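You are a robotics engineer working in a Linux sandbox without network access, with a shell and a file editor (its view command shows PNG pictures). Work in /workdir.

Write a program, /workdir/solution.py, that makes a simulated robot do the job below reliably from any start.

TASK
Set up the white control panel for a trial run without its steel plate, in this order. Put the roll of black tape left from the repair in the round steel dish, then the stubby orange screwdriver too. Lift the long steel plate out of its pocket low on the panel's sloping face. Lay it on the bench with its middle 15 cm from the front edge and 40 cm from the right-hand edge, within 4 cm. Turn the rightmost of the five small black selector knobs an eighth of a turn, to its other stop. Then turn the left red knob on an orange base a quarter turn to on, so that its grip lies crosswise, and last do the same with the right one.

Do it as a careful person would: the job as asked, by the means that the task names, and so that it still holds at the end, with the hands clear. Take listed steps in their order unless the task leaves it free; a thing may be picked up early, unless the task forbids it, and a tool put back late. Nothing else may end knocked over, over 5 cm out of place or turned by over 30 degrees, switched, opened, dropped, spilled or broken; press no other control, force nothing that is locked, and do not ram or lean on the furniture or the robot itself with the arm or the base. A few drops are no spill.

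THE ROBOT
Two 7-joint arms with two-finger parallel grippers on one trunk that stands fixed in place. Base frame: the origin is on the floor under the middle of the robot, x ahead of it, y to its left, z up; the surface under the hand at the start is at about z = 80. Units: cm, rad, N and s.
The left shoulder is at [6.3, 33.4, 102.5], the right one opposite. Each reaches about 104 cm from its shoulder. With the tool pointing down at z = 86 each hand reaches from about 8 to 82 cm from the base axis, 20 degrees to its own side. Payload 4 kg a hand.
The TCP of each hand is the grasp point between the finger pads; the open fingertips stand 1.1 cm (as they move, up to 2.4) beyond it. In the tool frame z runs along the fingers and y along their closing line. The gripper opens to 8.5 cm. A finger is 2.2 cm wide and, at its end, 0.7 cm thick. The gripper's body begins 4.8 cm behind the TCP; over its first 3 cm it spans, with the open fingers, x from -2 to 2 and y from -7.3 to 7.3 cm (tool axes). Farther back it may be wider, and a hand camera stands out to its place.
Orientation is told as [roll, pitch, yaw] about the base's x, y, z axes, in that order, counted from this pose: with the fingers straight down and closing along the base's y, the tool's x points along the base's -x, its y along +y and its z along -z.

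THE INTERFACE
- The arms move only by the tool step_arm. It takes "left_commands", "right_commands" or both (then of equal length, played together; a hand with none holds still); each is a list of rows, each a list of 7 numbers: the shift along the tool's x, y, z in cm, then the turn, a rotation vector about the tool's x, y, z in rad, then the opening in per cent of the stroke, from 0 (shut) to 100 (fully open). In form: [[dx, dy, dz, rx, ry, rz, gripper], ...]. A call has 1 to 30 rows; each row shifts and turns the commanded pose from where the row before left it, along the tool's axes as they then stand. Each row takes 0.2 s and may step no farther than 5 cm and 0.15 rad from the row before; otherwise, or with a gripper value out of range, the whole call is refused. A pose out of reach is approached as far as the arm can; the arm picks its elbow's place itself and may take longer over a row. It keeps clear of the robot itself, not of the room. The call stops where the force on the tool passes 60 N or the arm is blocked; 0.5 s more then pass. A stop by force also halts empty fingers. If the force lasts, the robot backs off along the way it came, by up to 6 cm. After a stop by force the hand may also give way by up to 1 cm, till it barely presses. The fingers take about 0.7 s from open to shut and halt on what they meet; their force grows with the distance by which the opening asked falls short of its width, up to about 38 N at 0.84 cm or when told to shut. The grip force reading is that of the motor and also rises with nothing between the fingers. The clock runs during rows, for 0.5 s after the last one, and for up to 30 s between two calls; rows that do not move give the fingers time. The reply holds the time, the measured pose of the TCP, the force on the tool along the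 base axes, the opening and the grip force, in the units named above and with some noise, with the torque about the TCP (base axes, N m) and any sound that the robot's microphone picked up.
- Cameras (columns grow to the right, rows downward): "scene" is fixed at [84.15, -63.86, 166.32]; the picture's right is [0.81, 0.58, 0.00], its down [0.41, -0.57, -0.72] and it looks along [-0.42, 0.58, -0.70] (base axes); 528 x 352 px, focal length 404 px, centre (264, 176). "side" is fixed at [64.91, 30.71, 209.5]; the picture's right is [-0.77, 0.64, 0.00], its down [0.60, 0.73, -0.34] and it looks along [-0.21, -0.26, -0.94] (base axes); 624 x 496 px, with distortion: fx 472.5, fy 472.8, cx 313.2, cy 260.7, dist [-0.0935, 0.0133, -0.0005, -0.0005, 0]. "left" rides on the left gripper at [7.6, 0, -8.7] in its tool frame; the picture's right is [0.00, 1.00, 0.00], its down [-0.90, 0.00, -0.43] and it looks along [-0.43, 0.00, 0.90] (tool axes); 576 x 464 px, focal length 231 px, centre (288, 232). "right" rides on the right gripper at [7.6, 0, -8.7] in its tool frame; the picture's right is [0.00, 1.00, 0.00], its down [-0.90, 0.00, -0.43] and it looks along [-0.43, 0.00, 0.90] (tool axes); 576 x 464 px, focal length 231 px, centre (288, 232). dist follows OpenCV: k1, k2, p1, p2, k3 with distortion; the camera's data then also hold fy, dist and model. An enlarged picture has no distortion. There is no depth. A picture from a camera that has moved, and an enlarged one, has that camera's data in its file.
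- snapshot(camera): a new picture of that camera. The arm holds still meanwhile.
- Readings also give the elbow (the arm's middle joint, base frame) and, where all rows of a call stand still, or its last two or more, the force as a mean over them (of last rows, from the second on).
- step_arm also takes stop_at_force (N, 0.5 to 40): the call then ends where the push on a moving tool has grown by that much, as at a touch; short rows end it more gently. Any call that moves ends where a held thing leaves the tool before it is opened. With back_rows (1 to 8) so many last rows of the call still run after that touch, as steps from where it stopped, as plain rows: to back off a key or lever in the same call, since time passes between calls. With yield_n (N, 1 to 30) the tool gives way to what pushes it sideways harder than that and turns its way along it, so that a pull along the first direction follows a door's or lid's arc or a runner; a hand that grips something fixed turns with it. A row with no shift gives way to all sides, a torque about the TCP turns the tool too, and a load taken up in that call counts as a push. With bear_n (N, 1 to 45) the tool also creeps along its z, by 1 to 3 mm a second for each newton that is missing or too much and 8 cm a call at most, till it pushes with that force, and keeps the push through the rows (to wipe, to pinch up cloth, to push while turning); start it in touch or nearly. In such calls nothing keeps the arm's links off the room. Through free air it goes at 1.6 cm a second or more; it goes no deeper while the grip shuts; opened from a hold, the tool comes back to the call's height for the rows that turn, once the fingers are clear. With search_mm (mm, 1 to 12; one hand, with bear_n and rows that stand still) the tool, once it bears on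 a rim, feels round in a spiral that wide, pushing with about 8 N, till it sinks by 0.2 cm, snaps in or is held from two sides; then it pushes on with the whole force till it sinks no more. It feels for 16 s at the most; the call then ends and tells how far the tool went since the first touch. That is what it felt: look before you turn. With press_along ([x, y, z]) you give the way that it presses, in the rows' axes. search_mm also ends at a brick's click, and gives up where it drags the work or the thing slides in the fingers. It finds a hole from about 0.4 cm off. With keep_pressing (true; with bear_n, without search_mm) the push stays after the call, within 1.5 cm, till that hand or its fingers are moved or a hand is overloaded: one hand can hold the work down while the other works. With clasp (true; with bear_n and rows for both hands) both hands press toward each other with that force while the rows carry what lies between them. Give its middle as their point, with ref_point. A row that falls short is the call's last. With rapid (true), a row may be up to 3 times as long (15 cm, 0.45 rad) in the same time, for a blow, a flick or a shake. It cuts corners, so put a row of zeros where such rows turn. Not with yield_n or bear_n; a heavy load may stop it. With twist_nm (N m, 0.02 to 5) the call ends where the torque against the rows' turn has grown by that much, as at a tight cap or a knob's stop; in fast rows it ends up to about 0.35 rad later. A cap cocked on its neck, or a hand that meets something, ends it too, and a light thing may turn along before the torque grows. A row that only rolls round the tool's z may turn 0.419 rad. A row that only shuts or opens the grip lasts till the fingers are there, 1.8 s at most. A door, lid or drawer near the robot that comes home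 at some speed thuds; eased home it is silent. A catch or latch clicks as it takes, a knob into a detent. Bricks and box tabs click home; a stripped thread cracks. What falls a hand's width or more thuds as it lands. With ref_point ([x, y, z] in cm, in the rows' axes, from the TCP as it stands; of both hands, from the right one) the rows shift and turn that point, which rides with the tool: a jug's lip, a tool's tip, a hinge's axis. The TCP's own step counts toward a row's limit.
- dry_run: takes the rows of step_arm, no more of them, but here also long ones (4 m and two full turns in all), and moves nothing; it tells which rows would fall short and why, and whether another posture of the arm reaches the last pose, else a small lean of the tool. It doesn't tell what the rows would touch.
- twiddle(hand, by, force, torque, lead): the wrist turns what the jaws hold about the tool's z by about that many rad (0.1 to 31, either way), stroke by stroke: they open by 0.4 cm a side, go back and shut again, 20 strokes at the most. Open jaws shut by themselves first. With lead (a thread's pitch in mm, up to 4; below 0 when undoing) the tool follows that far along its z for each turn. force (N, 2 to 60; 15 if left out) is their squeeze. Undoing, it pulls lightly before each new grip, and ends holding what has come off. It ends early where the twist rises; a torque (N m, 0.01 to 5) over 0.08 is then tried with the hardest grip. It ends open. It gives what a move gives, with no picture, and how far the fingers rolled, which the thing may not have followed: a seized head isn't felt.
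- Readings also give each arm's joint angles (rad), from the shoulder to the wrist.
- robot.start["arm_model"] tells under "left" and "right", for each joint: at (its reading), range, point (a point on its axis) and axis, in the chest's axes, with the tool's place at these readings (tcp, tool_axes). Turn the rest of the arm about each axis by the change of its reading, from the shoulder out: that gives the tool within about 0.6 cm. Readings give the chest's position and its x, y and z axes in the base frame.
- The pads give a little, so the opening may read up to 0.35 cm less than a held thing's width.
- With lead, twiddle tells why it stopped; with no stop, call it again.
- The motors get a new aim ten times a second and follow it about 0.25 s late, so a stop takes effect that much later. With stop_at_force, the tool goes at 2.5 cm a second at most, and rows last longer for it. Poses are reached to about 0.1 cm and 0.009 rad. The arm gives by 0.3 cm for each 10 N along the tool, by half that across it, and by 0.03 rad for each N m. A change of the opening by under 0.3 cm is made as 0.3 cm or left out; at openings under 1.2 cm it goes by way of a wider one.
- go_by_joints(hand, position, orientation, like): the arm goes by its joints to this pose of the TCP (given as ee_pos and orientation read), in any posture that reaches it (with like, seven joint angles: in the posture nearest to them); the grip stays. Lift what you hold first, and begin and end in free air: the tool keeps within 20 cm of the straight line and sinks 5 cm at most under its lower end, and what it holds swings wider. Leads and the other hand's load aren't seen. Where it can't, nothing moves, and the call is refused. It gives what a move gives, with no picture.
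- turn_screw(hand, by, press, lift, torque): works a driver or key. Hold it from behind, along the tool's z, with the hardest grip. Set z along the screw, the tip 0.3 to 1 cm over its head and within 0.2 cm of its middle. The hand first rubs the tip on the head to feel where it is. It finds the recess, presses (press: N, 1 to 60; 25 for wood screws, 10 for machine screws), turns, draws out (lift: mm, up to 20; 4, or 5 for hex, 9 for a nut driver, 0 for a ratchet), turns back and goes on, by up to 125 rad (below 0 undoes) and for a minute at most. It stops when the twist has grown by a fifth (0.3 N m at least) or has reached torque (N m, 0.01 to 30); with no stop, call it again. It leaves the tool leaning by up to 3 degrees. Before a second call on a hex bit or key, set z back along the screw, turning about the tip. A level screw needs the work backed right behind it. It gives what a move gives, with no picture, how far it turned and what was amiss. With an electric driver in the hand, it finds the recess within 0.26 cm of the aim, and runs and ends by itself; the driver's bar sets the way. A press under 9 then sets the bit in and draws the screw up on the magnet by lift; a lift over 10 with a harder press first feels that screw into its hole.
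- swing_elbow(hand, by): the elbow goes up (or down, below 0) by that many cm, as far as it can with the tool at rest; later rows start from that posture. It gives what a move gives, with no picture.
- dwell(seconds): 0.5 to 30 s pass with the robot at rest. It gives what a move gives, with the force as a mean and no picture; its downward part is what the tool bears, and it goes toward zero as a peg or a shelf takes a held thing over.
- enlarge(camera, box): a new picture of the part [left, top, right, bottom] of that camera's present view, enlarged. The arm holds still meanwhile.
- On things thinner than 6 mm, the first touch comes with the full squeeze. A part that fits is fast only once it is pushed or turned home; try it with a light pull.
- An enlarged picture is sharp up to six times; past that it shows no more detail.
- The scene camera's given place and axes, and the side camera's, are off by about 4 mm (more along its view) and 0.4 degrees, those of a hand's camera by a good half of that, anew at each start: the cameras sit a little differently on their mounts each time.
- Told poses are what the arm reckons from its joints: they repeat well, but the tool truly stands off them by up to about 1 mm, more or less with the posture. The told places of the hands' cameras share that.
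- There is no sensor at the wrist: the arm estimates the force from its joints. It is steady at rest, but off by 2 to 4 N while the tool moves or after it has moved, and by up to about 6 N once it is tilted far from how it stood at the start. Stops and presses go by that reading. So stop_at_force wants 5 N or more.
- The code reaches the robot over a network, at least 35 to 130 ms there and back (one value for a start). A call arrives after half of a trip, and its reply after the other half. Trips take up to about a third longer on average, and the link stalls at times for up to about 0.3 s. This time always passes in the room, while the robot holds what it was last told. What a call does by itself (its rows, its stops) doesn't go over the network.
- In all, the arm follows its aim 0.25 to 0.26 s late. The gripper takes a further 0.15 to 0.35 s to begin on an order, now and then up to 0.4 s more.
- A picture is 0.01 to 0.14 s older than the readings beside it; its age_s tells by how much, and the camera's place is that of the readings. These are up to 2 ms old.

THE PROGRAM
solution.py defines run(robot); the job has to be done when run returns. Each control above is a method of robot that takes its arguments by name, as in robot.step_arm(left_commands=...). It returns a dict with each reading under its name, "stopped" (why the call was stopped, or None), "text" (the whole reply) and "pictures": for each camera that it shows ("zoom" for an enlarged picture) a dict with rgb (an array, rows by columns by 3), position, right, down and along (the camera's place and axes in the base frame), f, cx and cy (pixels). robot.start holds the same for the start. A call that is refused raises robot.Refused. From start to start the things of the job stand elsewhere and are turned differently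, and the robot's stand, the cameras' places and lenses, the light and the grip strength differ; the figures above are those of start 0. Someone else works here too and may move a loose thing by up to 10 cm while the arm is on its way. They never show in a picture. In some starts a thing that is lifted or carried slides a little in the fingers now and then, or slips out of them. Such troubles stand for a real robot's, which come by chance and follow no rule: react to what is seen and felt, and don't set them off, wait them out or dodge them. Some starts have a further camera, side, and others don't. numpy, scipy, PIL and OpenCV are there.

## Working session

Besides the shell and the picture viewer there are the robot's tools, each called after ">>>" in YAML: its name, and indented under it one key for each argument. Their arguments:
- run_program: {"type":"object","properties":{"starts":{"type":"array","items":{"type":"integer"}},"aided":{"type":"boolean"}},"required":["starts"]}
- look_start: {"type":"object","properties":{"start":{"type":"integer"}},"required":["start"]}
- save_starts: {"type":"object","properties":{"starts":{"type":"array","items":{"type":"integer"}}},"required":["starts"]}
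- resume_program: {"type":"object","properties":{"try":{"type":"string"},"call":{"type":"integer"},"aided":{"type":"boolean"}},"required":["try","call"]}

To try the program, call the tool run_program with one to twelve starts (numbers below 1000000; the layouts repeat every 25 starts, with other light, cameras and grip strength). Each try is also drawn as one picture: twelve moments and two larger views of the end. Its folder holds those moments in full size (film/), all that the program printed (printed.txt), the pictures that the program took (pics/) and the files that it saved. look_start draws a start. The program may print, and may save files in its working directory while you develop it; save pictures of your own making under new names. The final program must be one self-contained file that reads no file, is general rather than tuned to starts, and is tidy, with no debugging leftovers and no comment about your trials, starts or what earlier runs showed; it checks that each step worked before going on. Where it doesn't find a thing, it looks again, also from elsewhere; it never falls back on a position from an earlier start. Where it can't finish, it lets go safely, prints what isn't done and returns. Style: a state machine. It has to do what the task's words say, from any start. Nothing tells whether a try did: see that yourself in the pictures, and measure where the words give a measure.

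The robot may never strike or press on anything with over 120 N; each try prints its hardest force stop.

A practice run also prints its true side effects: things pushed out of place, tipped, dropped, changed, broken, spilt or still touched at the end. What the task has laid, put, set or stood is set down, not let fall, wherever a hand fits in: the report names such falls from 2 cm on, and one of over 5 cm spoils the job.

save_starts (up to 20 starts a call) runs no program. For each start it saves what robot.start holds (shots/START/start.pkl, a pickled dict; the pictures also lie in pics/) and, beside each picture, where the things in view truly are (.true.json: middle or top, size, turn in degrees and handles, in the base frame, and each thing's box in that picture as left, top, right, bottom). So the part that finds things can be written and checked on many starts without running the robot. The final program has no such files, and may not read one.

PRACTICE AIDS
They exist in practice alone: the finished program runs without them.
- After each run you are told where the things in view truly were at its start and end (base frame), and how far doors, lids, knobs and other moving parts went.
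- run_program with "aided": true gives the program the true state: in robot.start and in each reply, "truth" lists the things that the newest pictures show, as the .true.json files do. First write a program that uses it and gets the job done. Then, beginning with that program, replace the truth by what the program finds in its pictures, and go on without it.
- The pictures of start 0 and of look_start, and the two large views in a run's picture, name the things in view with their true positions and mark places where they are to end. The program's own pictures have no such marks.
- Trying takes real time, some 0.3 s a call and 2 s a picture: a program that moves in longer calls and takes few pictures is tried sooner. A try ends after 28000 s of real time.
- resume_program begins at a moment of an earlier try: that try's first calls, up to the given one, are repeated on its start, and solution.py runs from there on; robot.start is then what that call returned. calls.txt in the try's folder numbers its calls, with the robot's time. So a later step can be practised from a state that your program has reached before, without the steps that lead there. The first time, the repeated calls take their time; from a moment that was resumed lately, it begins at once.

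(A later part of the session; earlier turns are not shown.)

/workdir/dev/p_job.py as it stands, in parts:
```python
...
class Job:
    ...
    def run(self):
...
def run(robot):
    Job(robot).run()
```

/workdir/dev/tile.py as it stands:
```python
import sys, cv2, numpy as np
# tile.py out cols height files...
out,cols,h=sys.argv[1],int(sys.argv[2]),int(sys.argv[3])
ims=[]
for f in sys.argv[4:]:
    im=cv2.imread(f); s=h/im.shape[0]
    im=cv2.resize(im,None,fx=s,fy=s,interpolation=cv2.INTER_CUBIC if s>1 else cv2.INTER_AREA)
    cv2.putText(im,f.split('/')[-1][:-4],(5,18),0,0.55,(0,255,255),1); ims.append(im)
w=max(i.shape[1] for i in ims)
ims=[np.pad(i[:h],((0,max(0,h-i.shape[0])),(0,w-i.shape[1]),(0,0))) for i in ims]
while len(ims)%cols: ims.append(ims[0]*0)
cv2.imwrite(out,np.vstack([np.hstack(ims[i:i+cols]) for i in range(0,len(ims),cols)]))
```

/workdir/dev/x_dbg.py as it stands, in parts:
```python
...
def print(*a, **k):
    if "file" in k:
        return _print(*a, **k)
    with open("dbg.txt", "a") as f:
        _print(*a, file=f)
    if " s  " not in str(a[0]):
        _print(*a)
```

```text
truly, at the end (base frame, cm): insulating tape middle [17.5, 9.6, 80.9], turned 69.0 degrees; steel parts dish middle [22.1, -20.2, 82.1], turned 131.0 degrees; stubby screwdriver middle [35.6, 1.6, 81.6], turned 82.0 degrees; steel armature plate middle [54.4, -10.2, 80.9], turned -74.0 degrees; bench front strip top [27.0, 17.0, 80.0], turned -90.0 degrees; fifth selector knob middle [75.0, -18.2, 105.3], turned to 0.0 degrees (shut 0.0, open 45.0); left isolator knob middle [69.0, -9.3, 100.6], turned to 0.0 degrees (shut 0.0, open 90.0); right isolator knob middle [69.1, -17.6, 100.6], turned to 0.0 degrees (shut 0.0, open 90.0); fourth selector knob middle [75.0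, -11.5, 105.3], turned to 0.0 degrees (shut 0.0, open 45.0); third selector knob middle [75.0, -4.8, 105.3], turned to 0.0 degrees (shut 0.0, open 45.0); supply changeover knob middle [71.0, -27.1, 90.5], turned to -45.0 degrees (shut -45.0, open 45.0); second selector knob middle [75.0, 1.9, 105.3], turned to 0.0 degrees (shut 0.0, open 45.0); twelfth breaker switch middle [80.2, -10.4, 109.5], turned to -0.0 degrees (shut 0.0, open 76.0); eleventh breaker switch middle [80.2, -8.6, 109.5], turned to -0.0 degrees (shut 0.0, open 76.0); earth leakage switch middle [80.2, -12.5, 109.5], turned to -0.0 degrees (shut 0.0, open 76.0); tenth breaker switch middle [80.2, -6.8, 109.5], turned to -0.0 degrees (shut 0.0, open 76.0)
truly, parts that move: fifth selector knob turns from 0 (shut) to 45 (open) degrees: 0 at the start, 0 to 0 on the way, 0 at the end; left isolator knob turns from 0 (shut) to 90 (open) degrees: 0 at the start, 0 to 0 on the way, 0 at the end; right isolator knob turns from 0 (shut) to 90 (open) degrees: 0 at the start, 0 to 0 on the way, 0 at the end; first selector knob turns from 0 (shut) to 45 (open) degrees: 0 at the start, 0 to 0 on the way, 0 at the end; second selector knob turns from 0 (shut) to 45 (open) degrees: 0 at the start, 0 to 0 on the way, 0 at the end; third selector knob turns from 0 (shut) to 45 (open) degrees: 0 at the start, 0 to 0 on the way, 0 at the end; second breaker switch turns from 0 (shut) to 76 (open) degrees: -0 at the start, -0 to -0 on the way, -0 at the end; third breaker switch turns from 0 (shut) to 76 (open) degrees: -0 at the start, -0 to -0 on the way, -0 at the end
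          setback: the right arm was stopped: the held thing left the tool
          setback: the fingers met something over the plate
          setback: the fingers met something over the plate
Not done: lay the plate on the bench.

start 4: the program ran to its end; ended at 88 s after 57 calls; force stops 2, the hardest at 65 N; side effects: armature was dropped, not set down; steel armature plate was let fall 17 cm into its place; picture: runs/012_start4/film.png
truly, at the start (base frame, cm): insulating tape middle [29.4, -2.1, 80.9], turned 79.0 degrees; steel parts dish middle [32.0, -26.1, 82.1], turned 84.0 degrees; stubby screwdriver middle [44.9, -7.1, 81.6], turned -141.0 degrees; steel armature plate middle [73.6, -15.1, 92.0], turned -90.0 degrees; bench front strip top [37.0, 12.0, 80.0], turned -90.0 degrees; fifth selector knob middle [85.0, -23.2, 105.3], turned to 0.0 degrees (shut 0.0, open 45.0); left isolator knob middle [79.0, -14.3, 100.6], turned to 0.0 degrees (shut 0.0, open 90.0); right isolator knob middle [79.1, -22.6, 100.6], turned to 0.0 degrees (shut 0.0, open 90.0)
truly, at the end (base frame, cm): insulating tape middle [29.4, -2.1, 80.9], turned 79.0 degrees; steel parts dish middle [32.0, -26.1, 82.1], turned 84.0 degrees; stubby screwdriver middle [44.9, -7.1, 81.6], turned -141.0 degrees; steel armature plate middle [66.3, -14.9, 80.5], turned -96.0 degrees; bench front strip top [37.0, 12.0, 80.0], turned -90.0 degrees; fifth selector knob middle [85.0, -23.2, 105.3], turned to 0.0 degrees (shut 0.0, open 45.0); left isolator knob middle [79.0, -14.3, 100.6], turned to 0.0 degrees (shut 0.0, open 90.0); right isolator knob middle [79.1, -22.6, 100.6], turned to 0.0 degrees (shut 0.0, open 90.0); fourth selector knob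 middle [85.0, -16.5, 105.3], turned to 0.0 degrees (shut 0.0, open 45.0); third selector knob middle [85.0, -9.8, 105.3], turned to 0.0 degrees (shut 0.0, open 45.0); second selector knob middle [85.0, -3.1, 105.3], turned to 0.0 degrees (shut 0.0, open 45.0); supply changeover knob middle [81.0, -32.1, 90.5], turned to -45.0 degrees (shut -45.0, open 45.0); twelfth breaker switch middle [90.2, -15.4, 109.5], turned to -0.0 degrees (shut 0.0, open 76.0); eleventh breaker switch middle [90.2, -13.6, 109.5], turned to -0.0 degrees (shut 0.0, open 76.0); tenth breaker switch middle [90.2, -11.8, 109.5], turned to -0.0 degrees (shut 0.0, open 76.0); earth leakage switch middle [90.2, -17.5, 109.5], turned to -0.0 degrees (shut 0.0, open 76.0)
truly, parts that move: fifth selector knob turns from 0 (shut) to 45 (open) degrees: 0 at the start, 0 to 0 on the way, 0 at the end; left isolator knob turns from 0 (shut) to 90 (open) degrees: 0 at the start, 0 to 0 on the way, 0 at the end; right isolator knob turns from 0 (shut) to 90 (open) degrees: 0 at the start, 0 to 0 on the way, 0 at the end; fourth selector knob turns from 0 (shut) to 45 (open) degrees: 0 at the start, 0 to 0 on the way, 0 at the end; third selector knob turns from 0 (shut) to 45 (open) degrees: 0 at the start, 0 to 0 on the way, 0 at the end; second selector knob turns from 0 (shut) to 45 (open) degrees: 0 at the start, 0 to 0 on the way, 0 at the end; twelfth breaker switch turns from 0 (shut) to 76 (open) degrees: -0 at the start, -0 to -0 on the way, -0 at the end; earth leakage switch turns from 0 (shut) to 76 (open) degrees: -0 at the start, -0 to -0 on the way, -0 at the end
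          setback: the right arm was stopped: the held thing left the tool
          setback: the right arm was stopped in row 2 (right hand): the force on the tool passed its limit at 64 N (the readings are from after the stop); the commanded pose is now the measured one
          setback: the right arm was stopped in row 2 (right hand): the force on the tool passed its limit at 65 N (the readings are from after the stop); the commanded pose is now the measured one
Not done: lay the plate on the bench.

start 5: the program ran to its end; ended at 88 s after 62 calls; force stops 0; side effects: armature was dropped, not set down; steel armature plate was let fall 15 cm into its place; picture: runs/012_start5/film.png
truly, at the start (base frame, cm): insulating tape middle [36.5, 24.1, 80.9], turned -5.0 degrees; steel parts dish middle [22.4, -22.1, 82.1], turned 113.0 degrees; stubby screwdriver middle [23.4, 7.5, 81.6], turned -148.0 degrees; steel armature plate middle [63.6, -10.1, 92.0], turned -90.0 degrees; bench front strip top [27.0, 17.0, 80.0], turned -90.0 degrees; fifth selector knob middle [75.0, -18.2, 105.3], turned to 0.0 degrees (shut 0.0, open 45.0); left isolator knob middle [69.0, -9.3, 100.6], turned to 0.0 degrees (shut 0.0, open 90.0); right isolator knob middle [69.1, -17.6, 100.6], turned to 0.0 degrees (shut 0.0, open 90.0); mains lead middle [46.9, 16.6, 80.5]; first selector knob middle [75.0, 8.6, 105.3], turned to 0.0 degrees (shut 0.0, open 45.0); second selector knob middle [75.0, 1.9, 105.3], turned to 0.0 degrees (shut 0.0, open 45.0); mains lead connector middle [42.8, 29.4, 81.0], turned 0.0 degrees; third selector knob middle [75.0, -4.8, 105.3], turned to 0.0 degrees (shut 0.0, open 45.0)
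truly, at the end (base frame, cm): insulating tape middle [36.5, 24.1, 80.9], turned -5.0 degrees; steel parts dish middle [22.4, -22.1, 82.1], turned 113.0 degrees; stubby screwdriver middle [23.4, 7.5, 81.6], turned -148.0 degrees; steel armature plate middle [55.4, -9.8, 80.5], turned -90.0 degrees; bench front strip top [27.0, 17.0, 80.0], turned -90.0 degrees; fifth selector knob middle [75.0, -18.2, 105.3], turned to 0.0 degrees (shut 0.0, open 45.0); left isolator knob middle [69.0, -9.3, 100.6], turned to 0.0 degrees (shut 0.0, open 90.0); right isolator knob middle [69.1, -17.6, 100.6], turned to 0.0 degrees (shut 0.0, open 90.0); fourth selector knob middle [75.0, -11.5, 105.3], turned to 0.0 degrees (shut 0.0, open 45.0); third selector knob middle [75.0, -4.8, 105.3], turned to 0.0 degrees (shut 0.0, open 45.0); second selector knob middle [75.0, 1.9, 105.3], turned to 0.0 degrees (shut 0.0, open 45.0); twelfth breaker switch middle [80.2, -10.4, 109.5], turned to -0.0 degrees (shut 0.0, open 76.0); eleventh breaker switch middle [80.2, -8.6, 109.5], turned to -0.0 degrees (shut 0.0, open 76.0); earth leakage switch middle [80.2, -12.5, 109.5], turned to -0.0 degrees (shut 0.0, open 76.0); tenth breaker switch middle [80.2, -6.8, 109.5], turned to -0.0 degrees (shut 0.0, open 76.0); first selector knob middle [75.0, 8.6, 105.3], turned to 0.0 degrees (shut 0.0, open 45.0)
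truly, parts that move: fifth selector knob turns from 0 (shut) to 45 (open) degrees: 0 at the start, 0 to 0 on the way, 0 at the end; left isolator knob turns from 0 (shut) to 90 (open) degrees: 0 at the start, 0 to 0 on the way, 0 at the end; right isolator knob turns from 0 (shut) to 90 (open) degrees: 0 at the start, 0 to 0 on the way, 0 at the end; first selector knob turns from 0 (shut) to 45 (open) degrees: 0 at the start, 0 to 0 on the way, 0 at the end; second selector knob turns from 0 (shut) to 45 (open) degrees: 0 at the start, 0 to 0 on the way, 0 at the end; third selector knob turns from 0 (shut) to 45 (open) degrees: 0 at the start, 0 to 0 on the way, 0 at the end; bench socket knob turns from -45 (shut) to 45 (open) degrees: 45 at the start, 45 to 45 on the way, 45 at the end; fourth selector knob turns from 0 (shut) to 45 (open) degrees: 0 at the start, 0 to 0 on the way, 0 at the end
          setback: the right arm was stopped: the held thing left the tool
          setback: the fingers met something over the plate
          setback: the fingers met something over the plate
Not done: lay the plate on the bench.

start 6: the program ran to its end; ended at 124 s after 73 calls; force stops 0; side effects: armature was dropped, not set down; steel armature plate was let fall 10 cm into its place; picture: runs/012_start6/film.png
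truly, at the start (base frame, cm): insulating tape middle [33.7, 12.0, 80.9], turned 1.0 degrees; steel parts dish middle [30.8, -28.1, 82.1], turned 80.0 degrees; stubby screwdriver middle [36.9, -5.2, 81.6], turned 71.0 degrees; steel armature plate middle [68.6, -20.1, 92.0], turned -90.0 degrees; bench front strip top [32.0, 7.0, 80.0], turned -90.0 degrees; fifth selector knob middle [80.0, -28.2, 105.3], turned to 0.0 degrees (shut 0.0, open 45.0); left isolator knob middle [74.0, -19.3, 100.6], turned to 0.0 degrees (shut 0.0, open 90.0); right isolator knob middle [74.1, -27.6, 100.6], turned to 0.0 degrees (shut 0.0, open 90.0)
truly, at the end (base frame, cm): insulating tape middle [33.7, 12.0, 80.9], turned 1.0 degrees; steel parts dish middle [30.8, -28.1, 82.1], turned 80.0 degrees; stubby screwdriver middle [36.9, -5.2, 81.6], turned 71.0 degrees; steel armature plate middle [53.3, -19.8, 82.2], turned -91.0 degrees; bench front strip top [32.0, 7.0, 80.0], turned -90.0 degrees; fifth selector knob middle [80.0, -28.2, 105.3], turned to 0.0 degrees (shut 0.0, open 45.0); left isolator knob middle [74.0, -19.3, 100.6], turned to 0.0 degrees (shut 0.0, open 90.0); right isolator knob middle [74.1, -27.6, 100.6], turned to 0.0 degrees (shut 0.0, open 90.0); fourth selector knob middle [80.0, -21.5, 105.3], turned to 0.0 degrees (shut 0.0, open 45.0); third selector knob middle [80.0, -14.8, 105.3], turned to 0.0 degrees (shut 0.0, open 45.0); second selector knob middle [80.0, -8.1, 105.3], turned to 0.0 degrees (shut 0.0, open 45.0); supply changeover knob middle [76.0, -37.1, 90.5], turned to -45.0 degrees (shut -45.0, open 45.0); twelfth breaker switch middle [85.2, -20.4, 109.5], turned to -0.0 degrees (shut 0.0, open 76.0); eleventh breaker switch middle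 [85.2, -18.6, 109.5], turned to -0.0 degrees (shut 0.0, open 76.0); earth leakage switch middle [85.2, -22.5, 109.5], turned to -0.0 degrees (shut 0.0, open 76.0); tenth breaker switch middle [85.2, -16.8, 109.5], turned to -0.0 degrees (shut 0.0, open 76.0)
truly, parts that move: fifth selector knob turns from 0 (shut) to 45 (open) degrees: 0 at the start, 0 to 0 on the way, 0 at the end; left isolator knob turns from 0 (shut) to 90 (open) degrees: 0 at the start, 0 to 0 on the way, 0 at the end; right isolator knob turns from 0 (shut) to 90 (open) degrees: 0 at the start, 0 to 0 on the way, 0 at the end; fourth selector knob turns from 0 (shut) to 45 (open) degrees: 0 at the start, 0 to 0 on the way, 0 at the end; third selector knob turns from 0 (shut) to 45 (open) degrees: 0 at the start, 0 to 0 on the way, 0 at the end; second selector knob turns from 0 (shut) to 45 (open) degrees: 0 at the start, 0 to 0 on the way, 0 at the end; tenth breaker switch turns from 0 (shut) to 76 (open) degrees: -0 at the start, -0 to -0 on the way, -0 at the end; ninth breaker switch turns from 0 (shut) to 76 (open) degrees: -0 at the start, -0 to -0 on the way, -0 at the end
          setback: the right arm was stopped: the held thing left the tool
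          setback: the plate is not to be seen
          setback: the fingers are 0.0 cm apart, not on the plate
Not done: lay the plate on the bench.

start 7: the program ran to its end; ended at 119 s after 75 calls; force stops 0; side effects: armature was dropped, not set down; steel armature plate was let fall 10 cm into its place; picture: runs/012_start7/film.png
truly, at the start (base frame, cm): insulating tape middle [24.0, 20.6, 80.9], turned -156.0 degrees; steel parts dish middle [31.1, -18.8, 82.1], turned -50.0 degrees; stubby screwdriver middle [39.7, 14.7, 81.6], turned -32.0 degrees; steel armature plate middle [68.6, -0.1, 92.0], turned -90.0 degrees; bench front strip top [32.0, 27.0, 80.0], turned -90.0 degrees; fifth selector knob middle [80.0, -8.2, 105.3], turned to 0.0 degrees (shut 0.0, open 45.0); left isolator knob middle [74.0, 0.7, 100.6], turned to 0.0 degrees (shut 0.0, open 90.0); right isolator knob middle [74.1, -7.6, 100.6], turned to 0.0 degrees (shut 0.0, open 90.0)
truly, at the end (base frame, cm): insulating tape middle [24.0, 20.6, 80.9], turned -156.0 degrees; steel parts dish middle [31.1, -18.8, 82.1], turned -50.0 degrees; stubby screwdriver middle [39.7, 14.7, 81.6], turned -32.0 degrees; steel armature plate middle [48.1, 2.9, 82.3], turned -90.0 degrees; bench front strip top [32.0, 27.0, 80.0], turned -90.0 degrees; fifth selector knob middle [80.0, -8.2, 105.3], turned to 0.0 degrees (shut 0.0, open 45.0); left isolator knob middle [74.0, 0.7, 100.6], turned to 0.0 degrees (shut 0.0, open 90.0); right isolator knob middle [74.1, -7.6, 100.6], turned to 0.0 degrees (shut 0.0, open 90.0); fourth selector knob middle [80.0, -1.5, 105.3], turned to 0.0 degrees (shut 0.0, open 45.0); third selector knob middle [80.0, 5.2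, 105.3], turned to 0.0 degrees (shut 0.0, open 45.0); second selector knob middle [80.0, 11.9, 105.3], turned to 0.0 degrees (shut 0.0, open 45.0); twelfth breaker switch middle [85.2, -0.4, 109.5], turned to -0.0 degrees (shut 0.0, open 76.0); eleventh breaker switch middle [85.2, 1.4, 109.5], turned to -0.0 degrees (shut 0.0, open 76.0); earth leakage switch middle [85.2, -2.5, 109.5], turned to -0.0 degrees (shut 0.0, open 76.0); tenth breaker switch middle [85.2, 3.2, 109.5], turned to -0.0 degrees (shut 0.0, open 76.0); ninth breaker switch middle [85.2, 5.0, 109.5], turned to -0.0 degrees (shut 0.0, open 76.0)
truly, parts that move: fifth selector knob turns from 0 (shut) to 45 (open) degrees: 0 at the start, 0 to 0 on the way, 0 at the end; left isolator knob turns from 0 (shut) to 90 (open) degrees: 0 at the start, 0 to 0 on the way, 0 at the end; right isolator knob turns from 0 (shut) to 90 (open) degrees: 0 at the start, 0 to 0 on the way, 0 at the end; bench socket knob turns from -45 (shut) to 45 (open) degrees: 45 at the start, 45 to 45 on the way, 45 at the end; fourth selector knob turns from 0 (shut) to 45 (open) degrees: 0 at the start, 0 to 0 on the way, 0 at the end; third selector knob turns from 0 (shut) to 45 (open) degrees: 0 at the start, 0 to 0 on the way, 0 at the end; second selector knob turns from 0 (shut) to 45 (open) degrees: 0 at the start, 0 to 0 on the way, 0 at the end; earth leakage switch turns from 0 (shut) to 76 (open) degrees: -0 at the start, -0 to -0 on the way, -0 at the end
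          setback: the right arm was stopped: the held thing left the tool
          setback: the plate is not to be seen
          setback: the fingers are 0.0 cm apart, not on the plate
Not done: lay the plate on the bench.

start 8: the program ran to its end; ended at 82 s after 51 calls; force stops 0; side effects: none; picture: runs/012_start8/film.png
truly, at the start (base frame, cm): insulating tape middle [26.8, 18.3, 80.9], turned -50.0 degrees; steel parts dish middle [37.4, -27.0, 82.1], turned -171.0 degrees; stubby screwdriver middle [38.0, 3.9, 81.6], turned -174.0 degrees; steel armature plate middle [68.6, -10.1, 92.0], turned -90.0 degrees; bench front strip top [32.0, 17.0, 80.0], turned -90.0 degrees; fifth selector knob middle [80.0, -18.2, 105.3], turned to 0.0 degrees (shut 0.0, open 45.0); left isolator knob middle [74.0, -9.3, 100.6], turned to 0.0 degrees (shut 0.0, open 90.0); right isolator knob middle [74.1, -17.6, 100.6], turned to 0.0 degrees (shut 0.0, open 90.0)
truly, at the end (base frame, cm): insulating tape middle [26.8, 18.3, 80.9], turned -50.0 degrees; steel parts dish middle [37.4, -27.0, 82.1], turned -171.0 degrees; stubby screwdriver middle [36.7, 3.8, 81.6], turned -169.0 degrees; steel armature plate middle [33.3, 1.7, 81.2], turned 96.0 degrees; bench front strip top [32.0, 17.0, 80.0], turned -90.0 degrees; fifth selector knob middle [80.0, -18.2, 105.3], turned to 0.0 degrees (shut 0.0, open 45.0); left isolator knob middle [74.0, -9.3, 100.6], turned to 0.0 degrees (shut 0.0, open 90.0); right isolator knob middle [74.1, -17.6, 100.6], turned to 0.0 degrees (shut 0.0, open 90.0); bolt middle [27.0, 79.0, 80.9], turned -20.0 degrees; wing nut middle [35.0, 78.5, 81.0], turned -40.0 degrees; nut middle [41.0, 77.0,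 80.4], turned -80.0 degrees; mains lead middle [51.9, 16.6, 80.5]; sponge middle [50.0, 70.0, 81.6]; mains lead plug middle [53.3, 60.0, 82.5], turned -90.0 degrees; mains lead connector middle [47.8, 29.4, 81.0], turned 0.0 degrees; bench socket knob middle [57.0, 52.5, 83.2], turned to 45.0 degrees (shut -45.0, open 45.0)
truly, parts that move: fifth selector knob turns from 0 (shut) to 45 (open) degrees: 0 at the start, 0 to 0 on the way, 0 at the end; left isolator knob turns from 0 (shut) to 90 (open) degrees: 0 at the start, 0 to 0 on the way, 0 at the end; right isolator knob turns from 0 (shut) to 90 (open) degrees: 0 at the start, 0 to 0 on the way, 0 at the end; bench socket knob turns from -45 (shut) to 45 (open) degrees: 45 at the start, 45 to 45 on the way, 45 at the end; fourth selector knob turns from 0 (shut) to 45 (open) degrees: 0 at the start, 0 to 0 on the way, 0 at the end; third selector knob turns from 0 (shut) to 45 (open) degrees: 0 at the start, 0 to 0 on the way, 0 at the end; second selector knob turns from 0 (shut) to 45 (open) degrees: 0 at the start, 0 to 0 on the way, 0 at the end; twelfth breaker switch turns from 0 (shut) to 76 (open) degrees: -0 at the start, -0 to -0 on the way, -0 at the end
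          setback: the right arm was stopped: the held thing left the tool
The job is done.

start 9: the program ran to its end; ended at 53 s after 35 calls; force stops 0; side effects: armature was dropped, not set down; steel armature plate was let fall 7 cm into its place; picture: runs/012_start9/film.png
truly, at the start (base frame, cm): insulating tape middle [33.5, 29.9, 80.9], turned 152.0 degrees; steel parts dish middle [36.3, -21.4, 82.1], turned 94.0 degrees; stubby screwdriver middle [43.9, 15.8, 81.6], turned -152.0 degrees; steel armature plate middle [73.6, -5.1, 92.0], turned -90.0 degrees; bench front strip top [37.0, 22.0, 80.0], turned -90.0 degrees; fifth selector knob middle [85.0, -13.2, 105.3], turned to 0.0 degrees (shut 0.0, open 45.0); left isolator knob middle [79.0, -4.3, 100.6], turned to 0.0 degrees (shut 0.0, open 90.0); right isolator knob middle [79.1, -12.6, 100.6], turned to 0.0 degrees (shut 0.0, open 90.0)
truly, at the end (base frame, cm): insulating tape middle [33.5, 29.9, 80.9], turned 152.0 degrees; steel parts dish middle [36.3, -21.4, 82.1], turned 94.0 degrees; stubby screwdriver middle [43.9, 15.8, 81.6], turned -152.0 degrees; steel armature plate middle [40.8, 4.0, 80.5], turned -90.0 degrees; bench front strip top [37.0, 22.0, 80.0], turned -90.0 degrees; fifth selector knob middle [85.0, -13.2, 105.3], turned to 0.0 degrees (shut 0.0, open 45.0); left isolator knob middle [79.0, -4.3, 100.6], turned to 0.0 degrees (shut 0.0, open 90.0); right isolator knob middle [79.1, -12.6, 100.6], turned to 0.0 degrees (shut 0.0, open 90.0); bolt middle [32.0, 84.0, 80.9], turned -20.0 degrees; mains lead middle [56.9, 21.6, 80.5]; wing nut middle [40.0, 83.5, 81.0], turned -40.0 degrees; nut middle [46.0, 82.0, 80.4], turned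 -80.0 degrees; sponge middle [55.0, 75.0, 81.6]; mains lead connector middle [52.8, 34.4, 81.0], turned 0.0 degrees; mains lead plug middle [58.3, 65.0, 82.5], turned -90.0 degrees
truly, parts that move: fifth selector knob turns from 0 (shut) to 45 (open) degrees: 0 at the start, 0 to 0 on the way, 0 at the end; left isolator knob turns from 0 (shut) to 90 (open) degrees: 0 at the start, 0 to 0 on the way, 0 at the end; right isolator knob turns from 0 (shut) to 90 (open) degrees: 0 at the start, 0 to 0 on the way, 0 at the end; fourth selector knob turns from 0 (shut) to 45 (open) degrees: 0 at the start, 0 to 0 on the way, 0 at the end; third selector knob turns from 0 (shut) to 45 (open) degrees: 0 at the start, 0 to 0 on the way, 0 at the end; second selector knob turns from 0 (shut) to 45 (open) degrees: 0 at the start, 0 to 0 on the way, 0 at the end; twelfth breaker switch turns from 0 (shut) to 76 (open) degrees: -0 at the start, -0 to -0 on the way, -0 at the end; earth leakage switch turns from 0 (shut) to 76 (open) degrees: -0 at the start, -0 to -0 on the way, -0 at the end
          setback: the right arm was stopped: the held thing left the tool
The job is done.

start 10: the program ran to its end; ended at 86 s after 55 calls; force stops 0; side effects: none; picture: runs/012_start10/film.png
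truly, at the start (base frame, cm): insulating tape middle [20.1, 6.7, 80.9], turned 130.0 degrees; steel parts dish middle [26.4, -31.5, 82.1], turned -69.0 degrees; stubby screwdriver middle [35.0, -4.1, 81.6], turned -149.0 degrees; steel armature plate middle [63.6, -10.1, 92.0], turned -90.0 degrees; bench front strip top [27.0, 17.0, 80.0], turned -90.0 degrees; fifth selector knob middle [75.0, -18.2, 105.3], turned to 0.0 degrees (shut 0.0, open 45.0); left isolator knob middle [69.0, -9.3, 100.6], turned to 0.0 degrees (shut 0.0, open 90.0); right isolator knob middle [69.1, -17.6, 100.6], turned to 0.0 degrees (shut 0.0, open 90.0); first selector knob middle [75.0, 8.6, 105.3], turned to 0.0 degrees (shut 0.0, open 45.0); second selector knob middle [75.0, 1.9, 105.3], turned to 0.0 degrees (shut 0.0, open 45.0); mains lead middle [46.9, 16.6, 80.5]; third selector knob middle [75.0, -4.8, 105.3], turned to 0.0 degrees (shut 0.0, open 45.0); second breaker switch middle [80.2, 7.6, 109.5], turned to -0.0 degrees (shut 0.0, open 76.0); third breaker switch middle [80.2, 5.8, 109.5], turned to -0.0 degrees (shut 0.0, open 76.0); first breaker switch middle [80.2, 9.4, 109.5], turned to -0.0 degrees (shut 0.0, open 76.0); fourth breaker switch middle [80.2, 4.0, 109.5], turned to -0.0 degrees (shut 0.0, open 76.0)
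truly, at the end (base frame, cm): insulating tape middle [20.1, 6.7, 80.9], turned 130.0 degrees; steel parts dish middle [26.4, -31.5, 82.1], turned -69.0 degrees; stubby screwdriver middle [34.9, -4.2, 81.6], turned -148.0 degrees; steel armature plate middle [29.1, 1.3, 80.8], turned 90.0 degrees; bench front strip top [27.0, 17.0, 80.0], turned -90.0 degrees; fifth selector knob middle [75.0, -18.2, 105.3], turned to 0.0 degrees (shut 0.0, open 45.0); left isolator knob middle [69.0, -9.3, 100.6], turned to 0.0 degrees (shut 0.0, open 90.0); right isolator knob middle [69.1, -17.6, 100.6], turned to 0.0 degrees (shut 0.0, open 90.0); mains lead middle [46.9, 16.6, 80.5]; mains lead connector middle [42.8, 29.4, 81.0], turned 0.0 degrees; bolt middle [22.0, 79.0, 80.9], turned -20.0 degrees; wing nut middle [30.0, 78.5, 81.0], turned -40.0 degrees; nut middle [36.0, 77.0, 80.4], turned -80.0 degrees; sponge middle [45.0, 70.0, 81.6]; mains lead plug middle [48.3, 60.0, 82.5], turned -90.0 degrees; first selector knob middle [75.0, 8.6, 105.3], turned to 0.0 degrees (shut 0.0, open 45.0)
truly, parts that move: fifth selector knob turns from 0 (shut) to 45 (open) degrees: 0 at the start, 0 to 0 on the way, 0 at the end; left isolator knob turns from 0 (shut) to 90 (open) degrees: 0 at the start, 0 to 0 on the way, 0 at the end; right isolator knob turns from 0 (shut) to 90 (open) degrees: 0 at the start, 0 to 0 on the way, 0 at the end; first selector knob turns from 0 (shut) to 45 (open) degrees: 0 at the start, 0 to 0 on the way, 0 at the end; second selector knob turns from 0 (shut) to 45 (open) degrees: 0 at the start, 0 to 0 on the way, 0 at the end; third selector knob turns from 0 (shut) to 45 (open) degrees: 0 at the start, 0 to 0 on the way, 0 at the end; second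 breaker switch turns from 0 (shut) to 76 (open) degrees: -0 at the start, -0 to -0 on the way, -0 at the end; third breaker switch turns from 0 (shut) to 76 (open) degrees: -0 at the start, -0 to -0 on the way, -0 at the end
          setback: the right arm was stopped: the held thing left the tool
The job is done.

start 11: the program ran to its end; ended at 86 s after 55 calls; force stops 0; side effects: none; picture: runs/012_start11/film.png
truly, at the start (base frame, cm): insulating tape middle [31.4, 27.5, 80.9], turned 95.0 degrees; steel parts dish middle [29.3, -8.5, 82.1], turned 170.0 degrees; stubby screwdriver middle [38.1, 5.0, 81.6], turned -175.0 degrees; steel armature plate middle [68.6, -0.1, 92.0], turned -90.0 degrees; bench front strip top [32.0, 27.0, 80.0], turned -90.0 degrees; fifth selector knob middle [80.0, -8.2, 105.3], turned to 0.0 degrees (shut 0.0, open 45.0); left isolator knob middle [74.0, 0.7, 100.6], turned to 0.0 degrees (shut 0.0, open 90.0); right isolator knob middle [74.1, -7.6, 100.6], turned to 0.0 degrees (shut 0.0, open 90.0); mains lead middle [51.9, 26.6, 80.5]
truly, at the end (base frame, cm): insulating tape middle [31.4, 27.5, 80.9], turned 95.0 degrees; steel parts dish middle [29.3, -8.5, 82.1], turned 170.0 degrees; stubby screwdriver middle [38.3, 5.0, 81.6], turned -172.0 degrees; steel armature plate middle [34.3, 11.6, 81.1], turned 89.0 degrees; bench front strip top [32.0, 27.0, 80.0], turned -90.0 degrees; fifth selector knob middle [80.0, -8.2, 105.3], turned to 0.0 degrees (shut 0.0, open 45.0); left isolator knob middle [74.0, 0.7, 100.6], turned to 0.0 degrees (shut 0.0, open 90.0); right isolator knob middle [74.1, -7.6, 100.6], turned to 0.0 degrees (shut 0.0, open 90.0); mains lead middle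 [51.9, 26.6, 80.5]; bolt middle [27.0, 89.0, 80.9], turned -20.0 degrees; wing nut middle [35.0, 88.5, 81.0], turned -40.0 degrees; mains lead plug middle [53.3, 70.0, 82.5], turned -90.0 degrees; nut middle [41.0, 87.0, 80.4], turned -80.0 degrees; mains lead connector middle [47.8, 39.4, 81.0], turned 0.0 degrees; sponge middle [50.0, 80.0, 81.6]; bench socket knob middle [57.0, 62.5, 83.2], turned to 45.0 degrees (shut -45.0, open 45.0)
truly, parts that move: fifth selector knob turns from 0 (shut) to 45 (open) degrees: 0 at the start, 0 to 0 on the way, 0 at the end; left isolator knob turns from 0 (shut) to 90 (open) degrees: 0 at the start, 0 to 0 on the way, 0 at the end; right isolator knob turns from 0 (shut) to 90 (open) degrees: 0 at the start, 0 to 0 on the way, 0 at the end; bench socket knob turns from -45 (shut) to 45 (open) degrees: 45 at the start, 45 to 45 on the way, 45 at the end; fourth selector knob turns from 0 (shut) to 45 (open) degrees: 0 at the start, 0 to 0 on the way, 0 at the end; third selector knob turns from 0 (shut) to 45 (open) degrees: 0 at the start, 0 to 0 on the way, 0 at the end; second selector knob turns from 0 (shut) to 45 (open) degrees: 0 at the start, 0 to 0 on the way, 0 at the end; twelfth breaker switch turns from 0 (shut) to 76 (open) degrees: -0 at the start, -0 to -0 on the way, -0 at the end
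The job is done.
```

```bash
cd /workdir; for s in 0 1 2 3 4 5 6 7 8 10 11; do echo "== $s"; grep -vE "drv|panel|survey" runs/012_start$s/dbg.txt | cut -c1-110; done | head -230
```

```text
== 0
  28.6 s  find plate
  28.6 s  lift plate
      . ~ pocket ([62.28, -14.96, 93.27], 0.79, 0)
      . face at 0.22
      . DROPPED at row 3 [60.06, -14.96, 95.55] ight_elbow: [22.52, -28.8, 140.99]
right joints allow a turn about the tool's z of: [2.618, -3.316]
chest position: [0.01, 0.01, 102.48]
chest axes: [[1.0, 0.0, 0.0], [0.0, 1.0, 0.0], [0.0, 0.0, 1.0]]
          setback: the plate has slipped out of the fingers
  47.8 s  find plate
      . ~ plate None
      . ~ plate None
          setback: the plate is not to be seen
  91.5 s  find plate
  91.5 s  lift plate
      . ~ pocket ([62.34, -14.94, 93.32], 0.73, 0)
      . face at 0.23
 113.5 s  put plate
      . plate down at -0.11
Not done: lay the plate on the bench.
== 1
  27.1 s  find plate
  27.1 s  lift plate
      . ~ pocket ([67.19, -10.11, 93.47], 0.83, 0)
      . face at 0.03
      . DROPPED at row 6 [64.78, -10.14, 95.91] ght_elbow: [26.81, -27.5, 138.61]
right joints allow a turn about the tool's z of: [5.236, -3.142]
chest position: [0.01, -0.02, 102.48]
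chest axes: [[1.0, 0.0, 0.0], [0.0, 1.0, 0.0], [0.0, 0.0, 1.0]]
  45.0 s  put plate
      . plate down at 0.73
  59.8 s  find plate
      . ~ plate ([30.52, 1.07, 80.0], 0.94, 104)
The job is done.
== 2
  26.4 s  find plate
  26.4 s  lift plate
      . ~ pocket ([62.45, -10.21, 93.33], 0.78, 0)
      . face at 0.23
      . DROPPED at row 8 [57.5, -10.2, 98.49] ight_elbow: [23.31, -30.89, 140.81]
right joints allow a turn about the tool's z of: [2.793, -3.316]
chest position: [0.01, 0.0, 102.48]
chest axes: [[1.0, 0.0, 0.0], [0.0, 1.0, 0.0], [0.0, 0.0, 1.0]]
          setback: the right arm was stopped: the held thing left the tool
  46.6 s  find plate
      . ~ plate None
      . ~ plate None
          setback: the plate is not to be seen
  87.1 s  find plate
  87.1 s  lift plate
      . ~ pocket ([62.4, -10.12, 93.29], 0.58, 0)
      . face at 0.25
 108.0 s  put plate
      . plate down at -1.0
Not done: lay the plate on the bench.
== 3
  28.5 s  find plate
  28.5 s  lift plate
      . ~ pocket ([62.24, -10.01, 93.34], 0.81, 0)
      . face at 0.1
      . DROPPED at row 10 [56.14, -10.05, 99.59] 
right_elbow: [24.4, -33.5, 140.29]
right joints allow a turn about the tool's z of: [2.793, -3.316]
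chest position: [0.0, -0.0, 102.49]
chest axes: [[1.0, 0.0, 0.0], [0.0, 1.0, 0.0], [0.0, 0.0, 1.0]]
          setback: the right arm was stopped: the held thing left the tool
  49.4 s  find plate
      . ~ plate None
      . ~ plate None
      . ~ plate ([54.33, -9.94, 80.0], 0.8, 106)
  60.8 s  pick plate
      . ~ plate ([54.42, -10.21, 80.0], 0.8, 107)
          setback: the fingers met something over the plate
  73.0 s  find plate
      . ~ plate ([54.52, -10.17, 80.0], 0.87, 106)
  74.8 s  pick plate
      . ~ plate ([54.39, -10.14, 80.0], 0.83, 106)
          setback: the fingers met something over the plate
Not done: lay the plate on the bench.
== 4
  27.8 s  find plate
  27.8 s  lift plate
      . ~ pocket ([72.48, -15.05, 93.11], 0.76, 0)
      . face at 0.47
      . DROPPED at row 12 [66.12, -15.08, 99.6] right_elbow: [18.41, -16.5, 139.2]
right joints allow a turn about the tool's z of: [5.236, -2.618]
chest position: [-0.0, 0.01, 102.48]
chest axes: [[1.0, 0.0, 0.0], [0.0, 1.0, 0.0], [0.0, 0.0, 1.0]]
          setback: the right arm was stopped: the held thing left the tool
  49.8 s  find plate
      . ~ plate ([66.02, -15.0, 80.0], 0.82, 83)
  52.0 s  pick plate
      . ~ plate ([66.48, -15.31, 80.0], 0.73, 85)
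          setback: the right arm was stopped in row 2 (right hand): the force on the tool passed its limit at 
  67.5 s  find plate
      . ~ plate ([66.11, -15.21, 80.0], 0.87, 84)
  70.0 s  pick plate
      . ~ plate ([66.43, -15.26, 80.0], 0.77, 85)
          setback: the right arm was stopped in row 2 (right hand): the force on the tool passed its limit at 
Not done: lay the plate on the bench.
== 5
  29.4 s  find plate
  29.4 s  lift plate
      . ~ pocket ([62.24, -10.06, 93.34], 0.79, 0)
      . face at 0.13
      . DROPPED at row 14 [48.86, -10.07, 97.1] ght_elbow: [19.29, -30.5, 142.29]
right joints allow a turn about the tool's z of: [5.061, -3.142]
chest position: [0.01, -0.02, 102.49]
chest axes: [[1.0, 0.0, 0.0], [0.0, 1.0, 0.0], [0.0, 0.0, 1.0]]
          setback: the right arm was stopped: the held thing left the tool
  53.0 s  find plate
      . ~ plate ([55.35, -9.75, 80.0], 0.87, 90)
  54.6 s  pick plate
      . ~ plate ([55.35, -9.71, 80.0], 0.85, 90)
          setback: the fingers met something over the plate
  67.3 s  find plate
      . ~ plate ([55.53, -9.77, 80.0], 0.86, 90)
  69.0 s  pick plate
      . ~ plate ([55.33, -9.73, 80.0], 0.81, 90)
          setback: the fingers met something over the plate
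Not done: lay the plate on the bench.
== 6
  28.3 s  find plate
  28.3 s  lift plate
      . ~ pocket ([67.46, -20.1, 93.32], 0.71, 0)
      . face at 0.23
      . DROPPED at row 16 [52.26, -20.05, 96.67] right_elbow: [20.09, -35.5, 142.0]
right joints allow a turn about the tool's z of: [5.411, -2.793]
chest position: [-0.01, 0.0, 102.49]
chest axes: [[1.0, 0.0, 0.0], [0.0, 1.0, 0.0], [0.0, 0.0, 1.0]]
          setback: the right arm was stopped: the held thing left the tool
  53.3 s  find plate
      . ~ plate None
      . ~ plate None
          setback: the plate is not to be seen
  96.4 s  find plate
  96.4 s  lift plate
      . ~ pocket ([67.43, -19.98, 93.3], 0.47, 0)
      . face at 0.26
          setback: the fingers are 0.0 cm apart, not on the plate
Not done: lay the plate on the bench.
== 7
  26.8 s  find plate
  26.8 s  lift plate
      . ~ pocket ([67.17, 0.21, 93.52], 0.78, 0)
      . face at 0.09
  43.9 s  put plate
      . DROPPED at row 19 [46.51, 3.86, 93.91] 
right_elbow: [32.1, -21.81, 133.6]
right joints allow a turn about the tool's z of: [4.538, -2.793]
chest position: [0.0, 0.01, 102.46]
chest axes: [[1.0, 0.0, 0.0], [0.0, 1.0, 0.0], [0.0, 0.0, 1.0]]
          setback: the right arm was stopped: the held thing left the tool
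  52.2 s  find plate
      . ~ plate None
      . ~ plate None
          setback: the plate is not to be seen
  90.3 s  find plate
  90.3 s  lift plate
      . ~ pocket ([67.02, 0.45, 93.38], 0.36, 0)
      . face at 0.08
          setback: the fingers are 0.0 cm apart, not on the plate
Not done: lay the plate on the bench.
== 8
  27.3 s  find plate
  27.3 s  lift plate
      . ~ pocket ([67.72, -9.85, 92.88], 0.78, 0)
      . face at 0.77
  42.9 s  put plate
      . DROPPED at row 22 [42.33, -3.64, 91.6] ght_elbow: [37.1, -29.39, 130.61]
right joints allow a turn about the tool's z of: [4.887, -2.967]
chest position: [-0.0, -0.01, 102.48]
chest axes: [[1.0, 0.0, 0.0], [0.0, 1.0, 0.0], [0.0, 0.0, 1.0]]
          setback: the right arm was stopped: the held thing left the tool
  51.8 s  find plate
      . ~ plate ([42.18, -4.71, 80.0], 0.85, 78)
  53.5 s  pick plate
      . ~ plate ([42.33, -4.44, 80.0], 0.74, 79)
  65.2 s  put plate
  79.1 s  find plate
      . ~ plate ([33.24, 0.71, 80.0], 0.58, 97)
The job is done.
== 10
  28.8 s  find plate
  28.8 s  lift plate
      . ~ pocket ([62.42, -9.87, 93.2], 0.81, 0)
      . face at 0.39
  44.6 s  put plate
      . DROPPED at row 28 [30.36, 0.98, 88.16] 
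right_elbow: [40.1, -23.71, 125.3]
right joints allow a turn about the tool's z of: [4.538, -3.316]
chest position: [-0.0, 0.0, 102.47]
chest axes: [[1.0, 0.0, 0.0], [0.0, 1.0, 0.0], [0.0, 0.0, 1.0]]
          setback: the right arm was stopped: the held thing left the tool
  55.0 s  find plate
      . ~ plate ([26.08, 1.07, 80.0], 0.74, 89)
  56.9 s  pick plate
      . ~ plate ([25.96, 1.15, 80.0], 0.58, 89)
  67.9 s  put plate
  83.0 s  find plate
      . ~ plate ([29.2, 1.4, 80.0], 0.85, 92)
The job is done.
== 11
  27.0 s  find plate
  27.0 s  lift plate
      . ~ pocket ([67.6, -0.08, 93.08], 0.79, 0)
      . face at 0.55
  42.5 s  put plate
      . DROPPED at row 32 [35.89, 11.32, 86.71] 
right_elbow: [41.0, -14.19, 116.3]
right joints allow a turn about the tool's z of: [4.014, -2.793]
chest position: [0.0, -0.0, 102.48]
chest axes: [[1.0, 0.0, 0.0], [0.0, 1.0, 0.0], [0.0, 0.0, 1.0]]
      . plate down at 2.96
  56.6 s  find plate
      . ~ plate ([31.52, 10.57, 80.0], 0.66, 87)
  58.4 s  pick plate
      . ~ plate ([31.6, 11.14, 80.0], 0.55, 86)
  69.1 s  put plate
  83.6 s  find plate
      . ~ plate ([34.33, 11.62, 80.0], 0.82, 89)
The job is done.
```

```bash
cd /workdir; python - <<'E'
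import glob,subprocess
fs=[]
for s in (3,4,5,6,7):
    p=sorted(glob.glob(f'runs/012_start{s}/pics/*_right.png'))
    print(s,[x[-13:-10] for x in p])
    fs+= [p[7],p[8] if len(p)>8 else p[-1]]
subprocess.run(['python','dev/tile.py','/tmp/a.png','4','400']+fs)
E
```

```text
3 ['000', '001', '008', '012', '016', '019', '023', '026', '042', '046', '049', '053', '056', '066', '069']
4 ['000', '001', '011', '014', '018', '021', '025', '041', '046', '057', '060']
5 ['000', '001', '008', '012', '016', '019', '023', '026', '043', '047', '059', '062']
6 ['000', '001', '010', '013', '017', '020', '024', '042', '045', '049', '052', '079']
7 ['000', '001', '009', '012', '016', '019', '023', '043', '047', '050', '054', '057', '061', '079']
```

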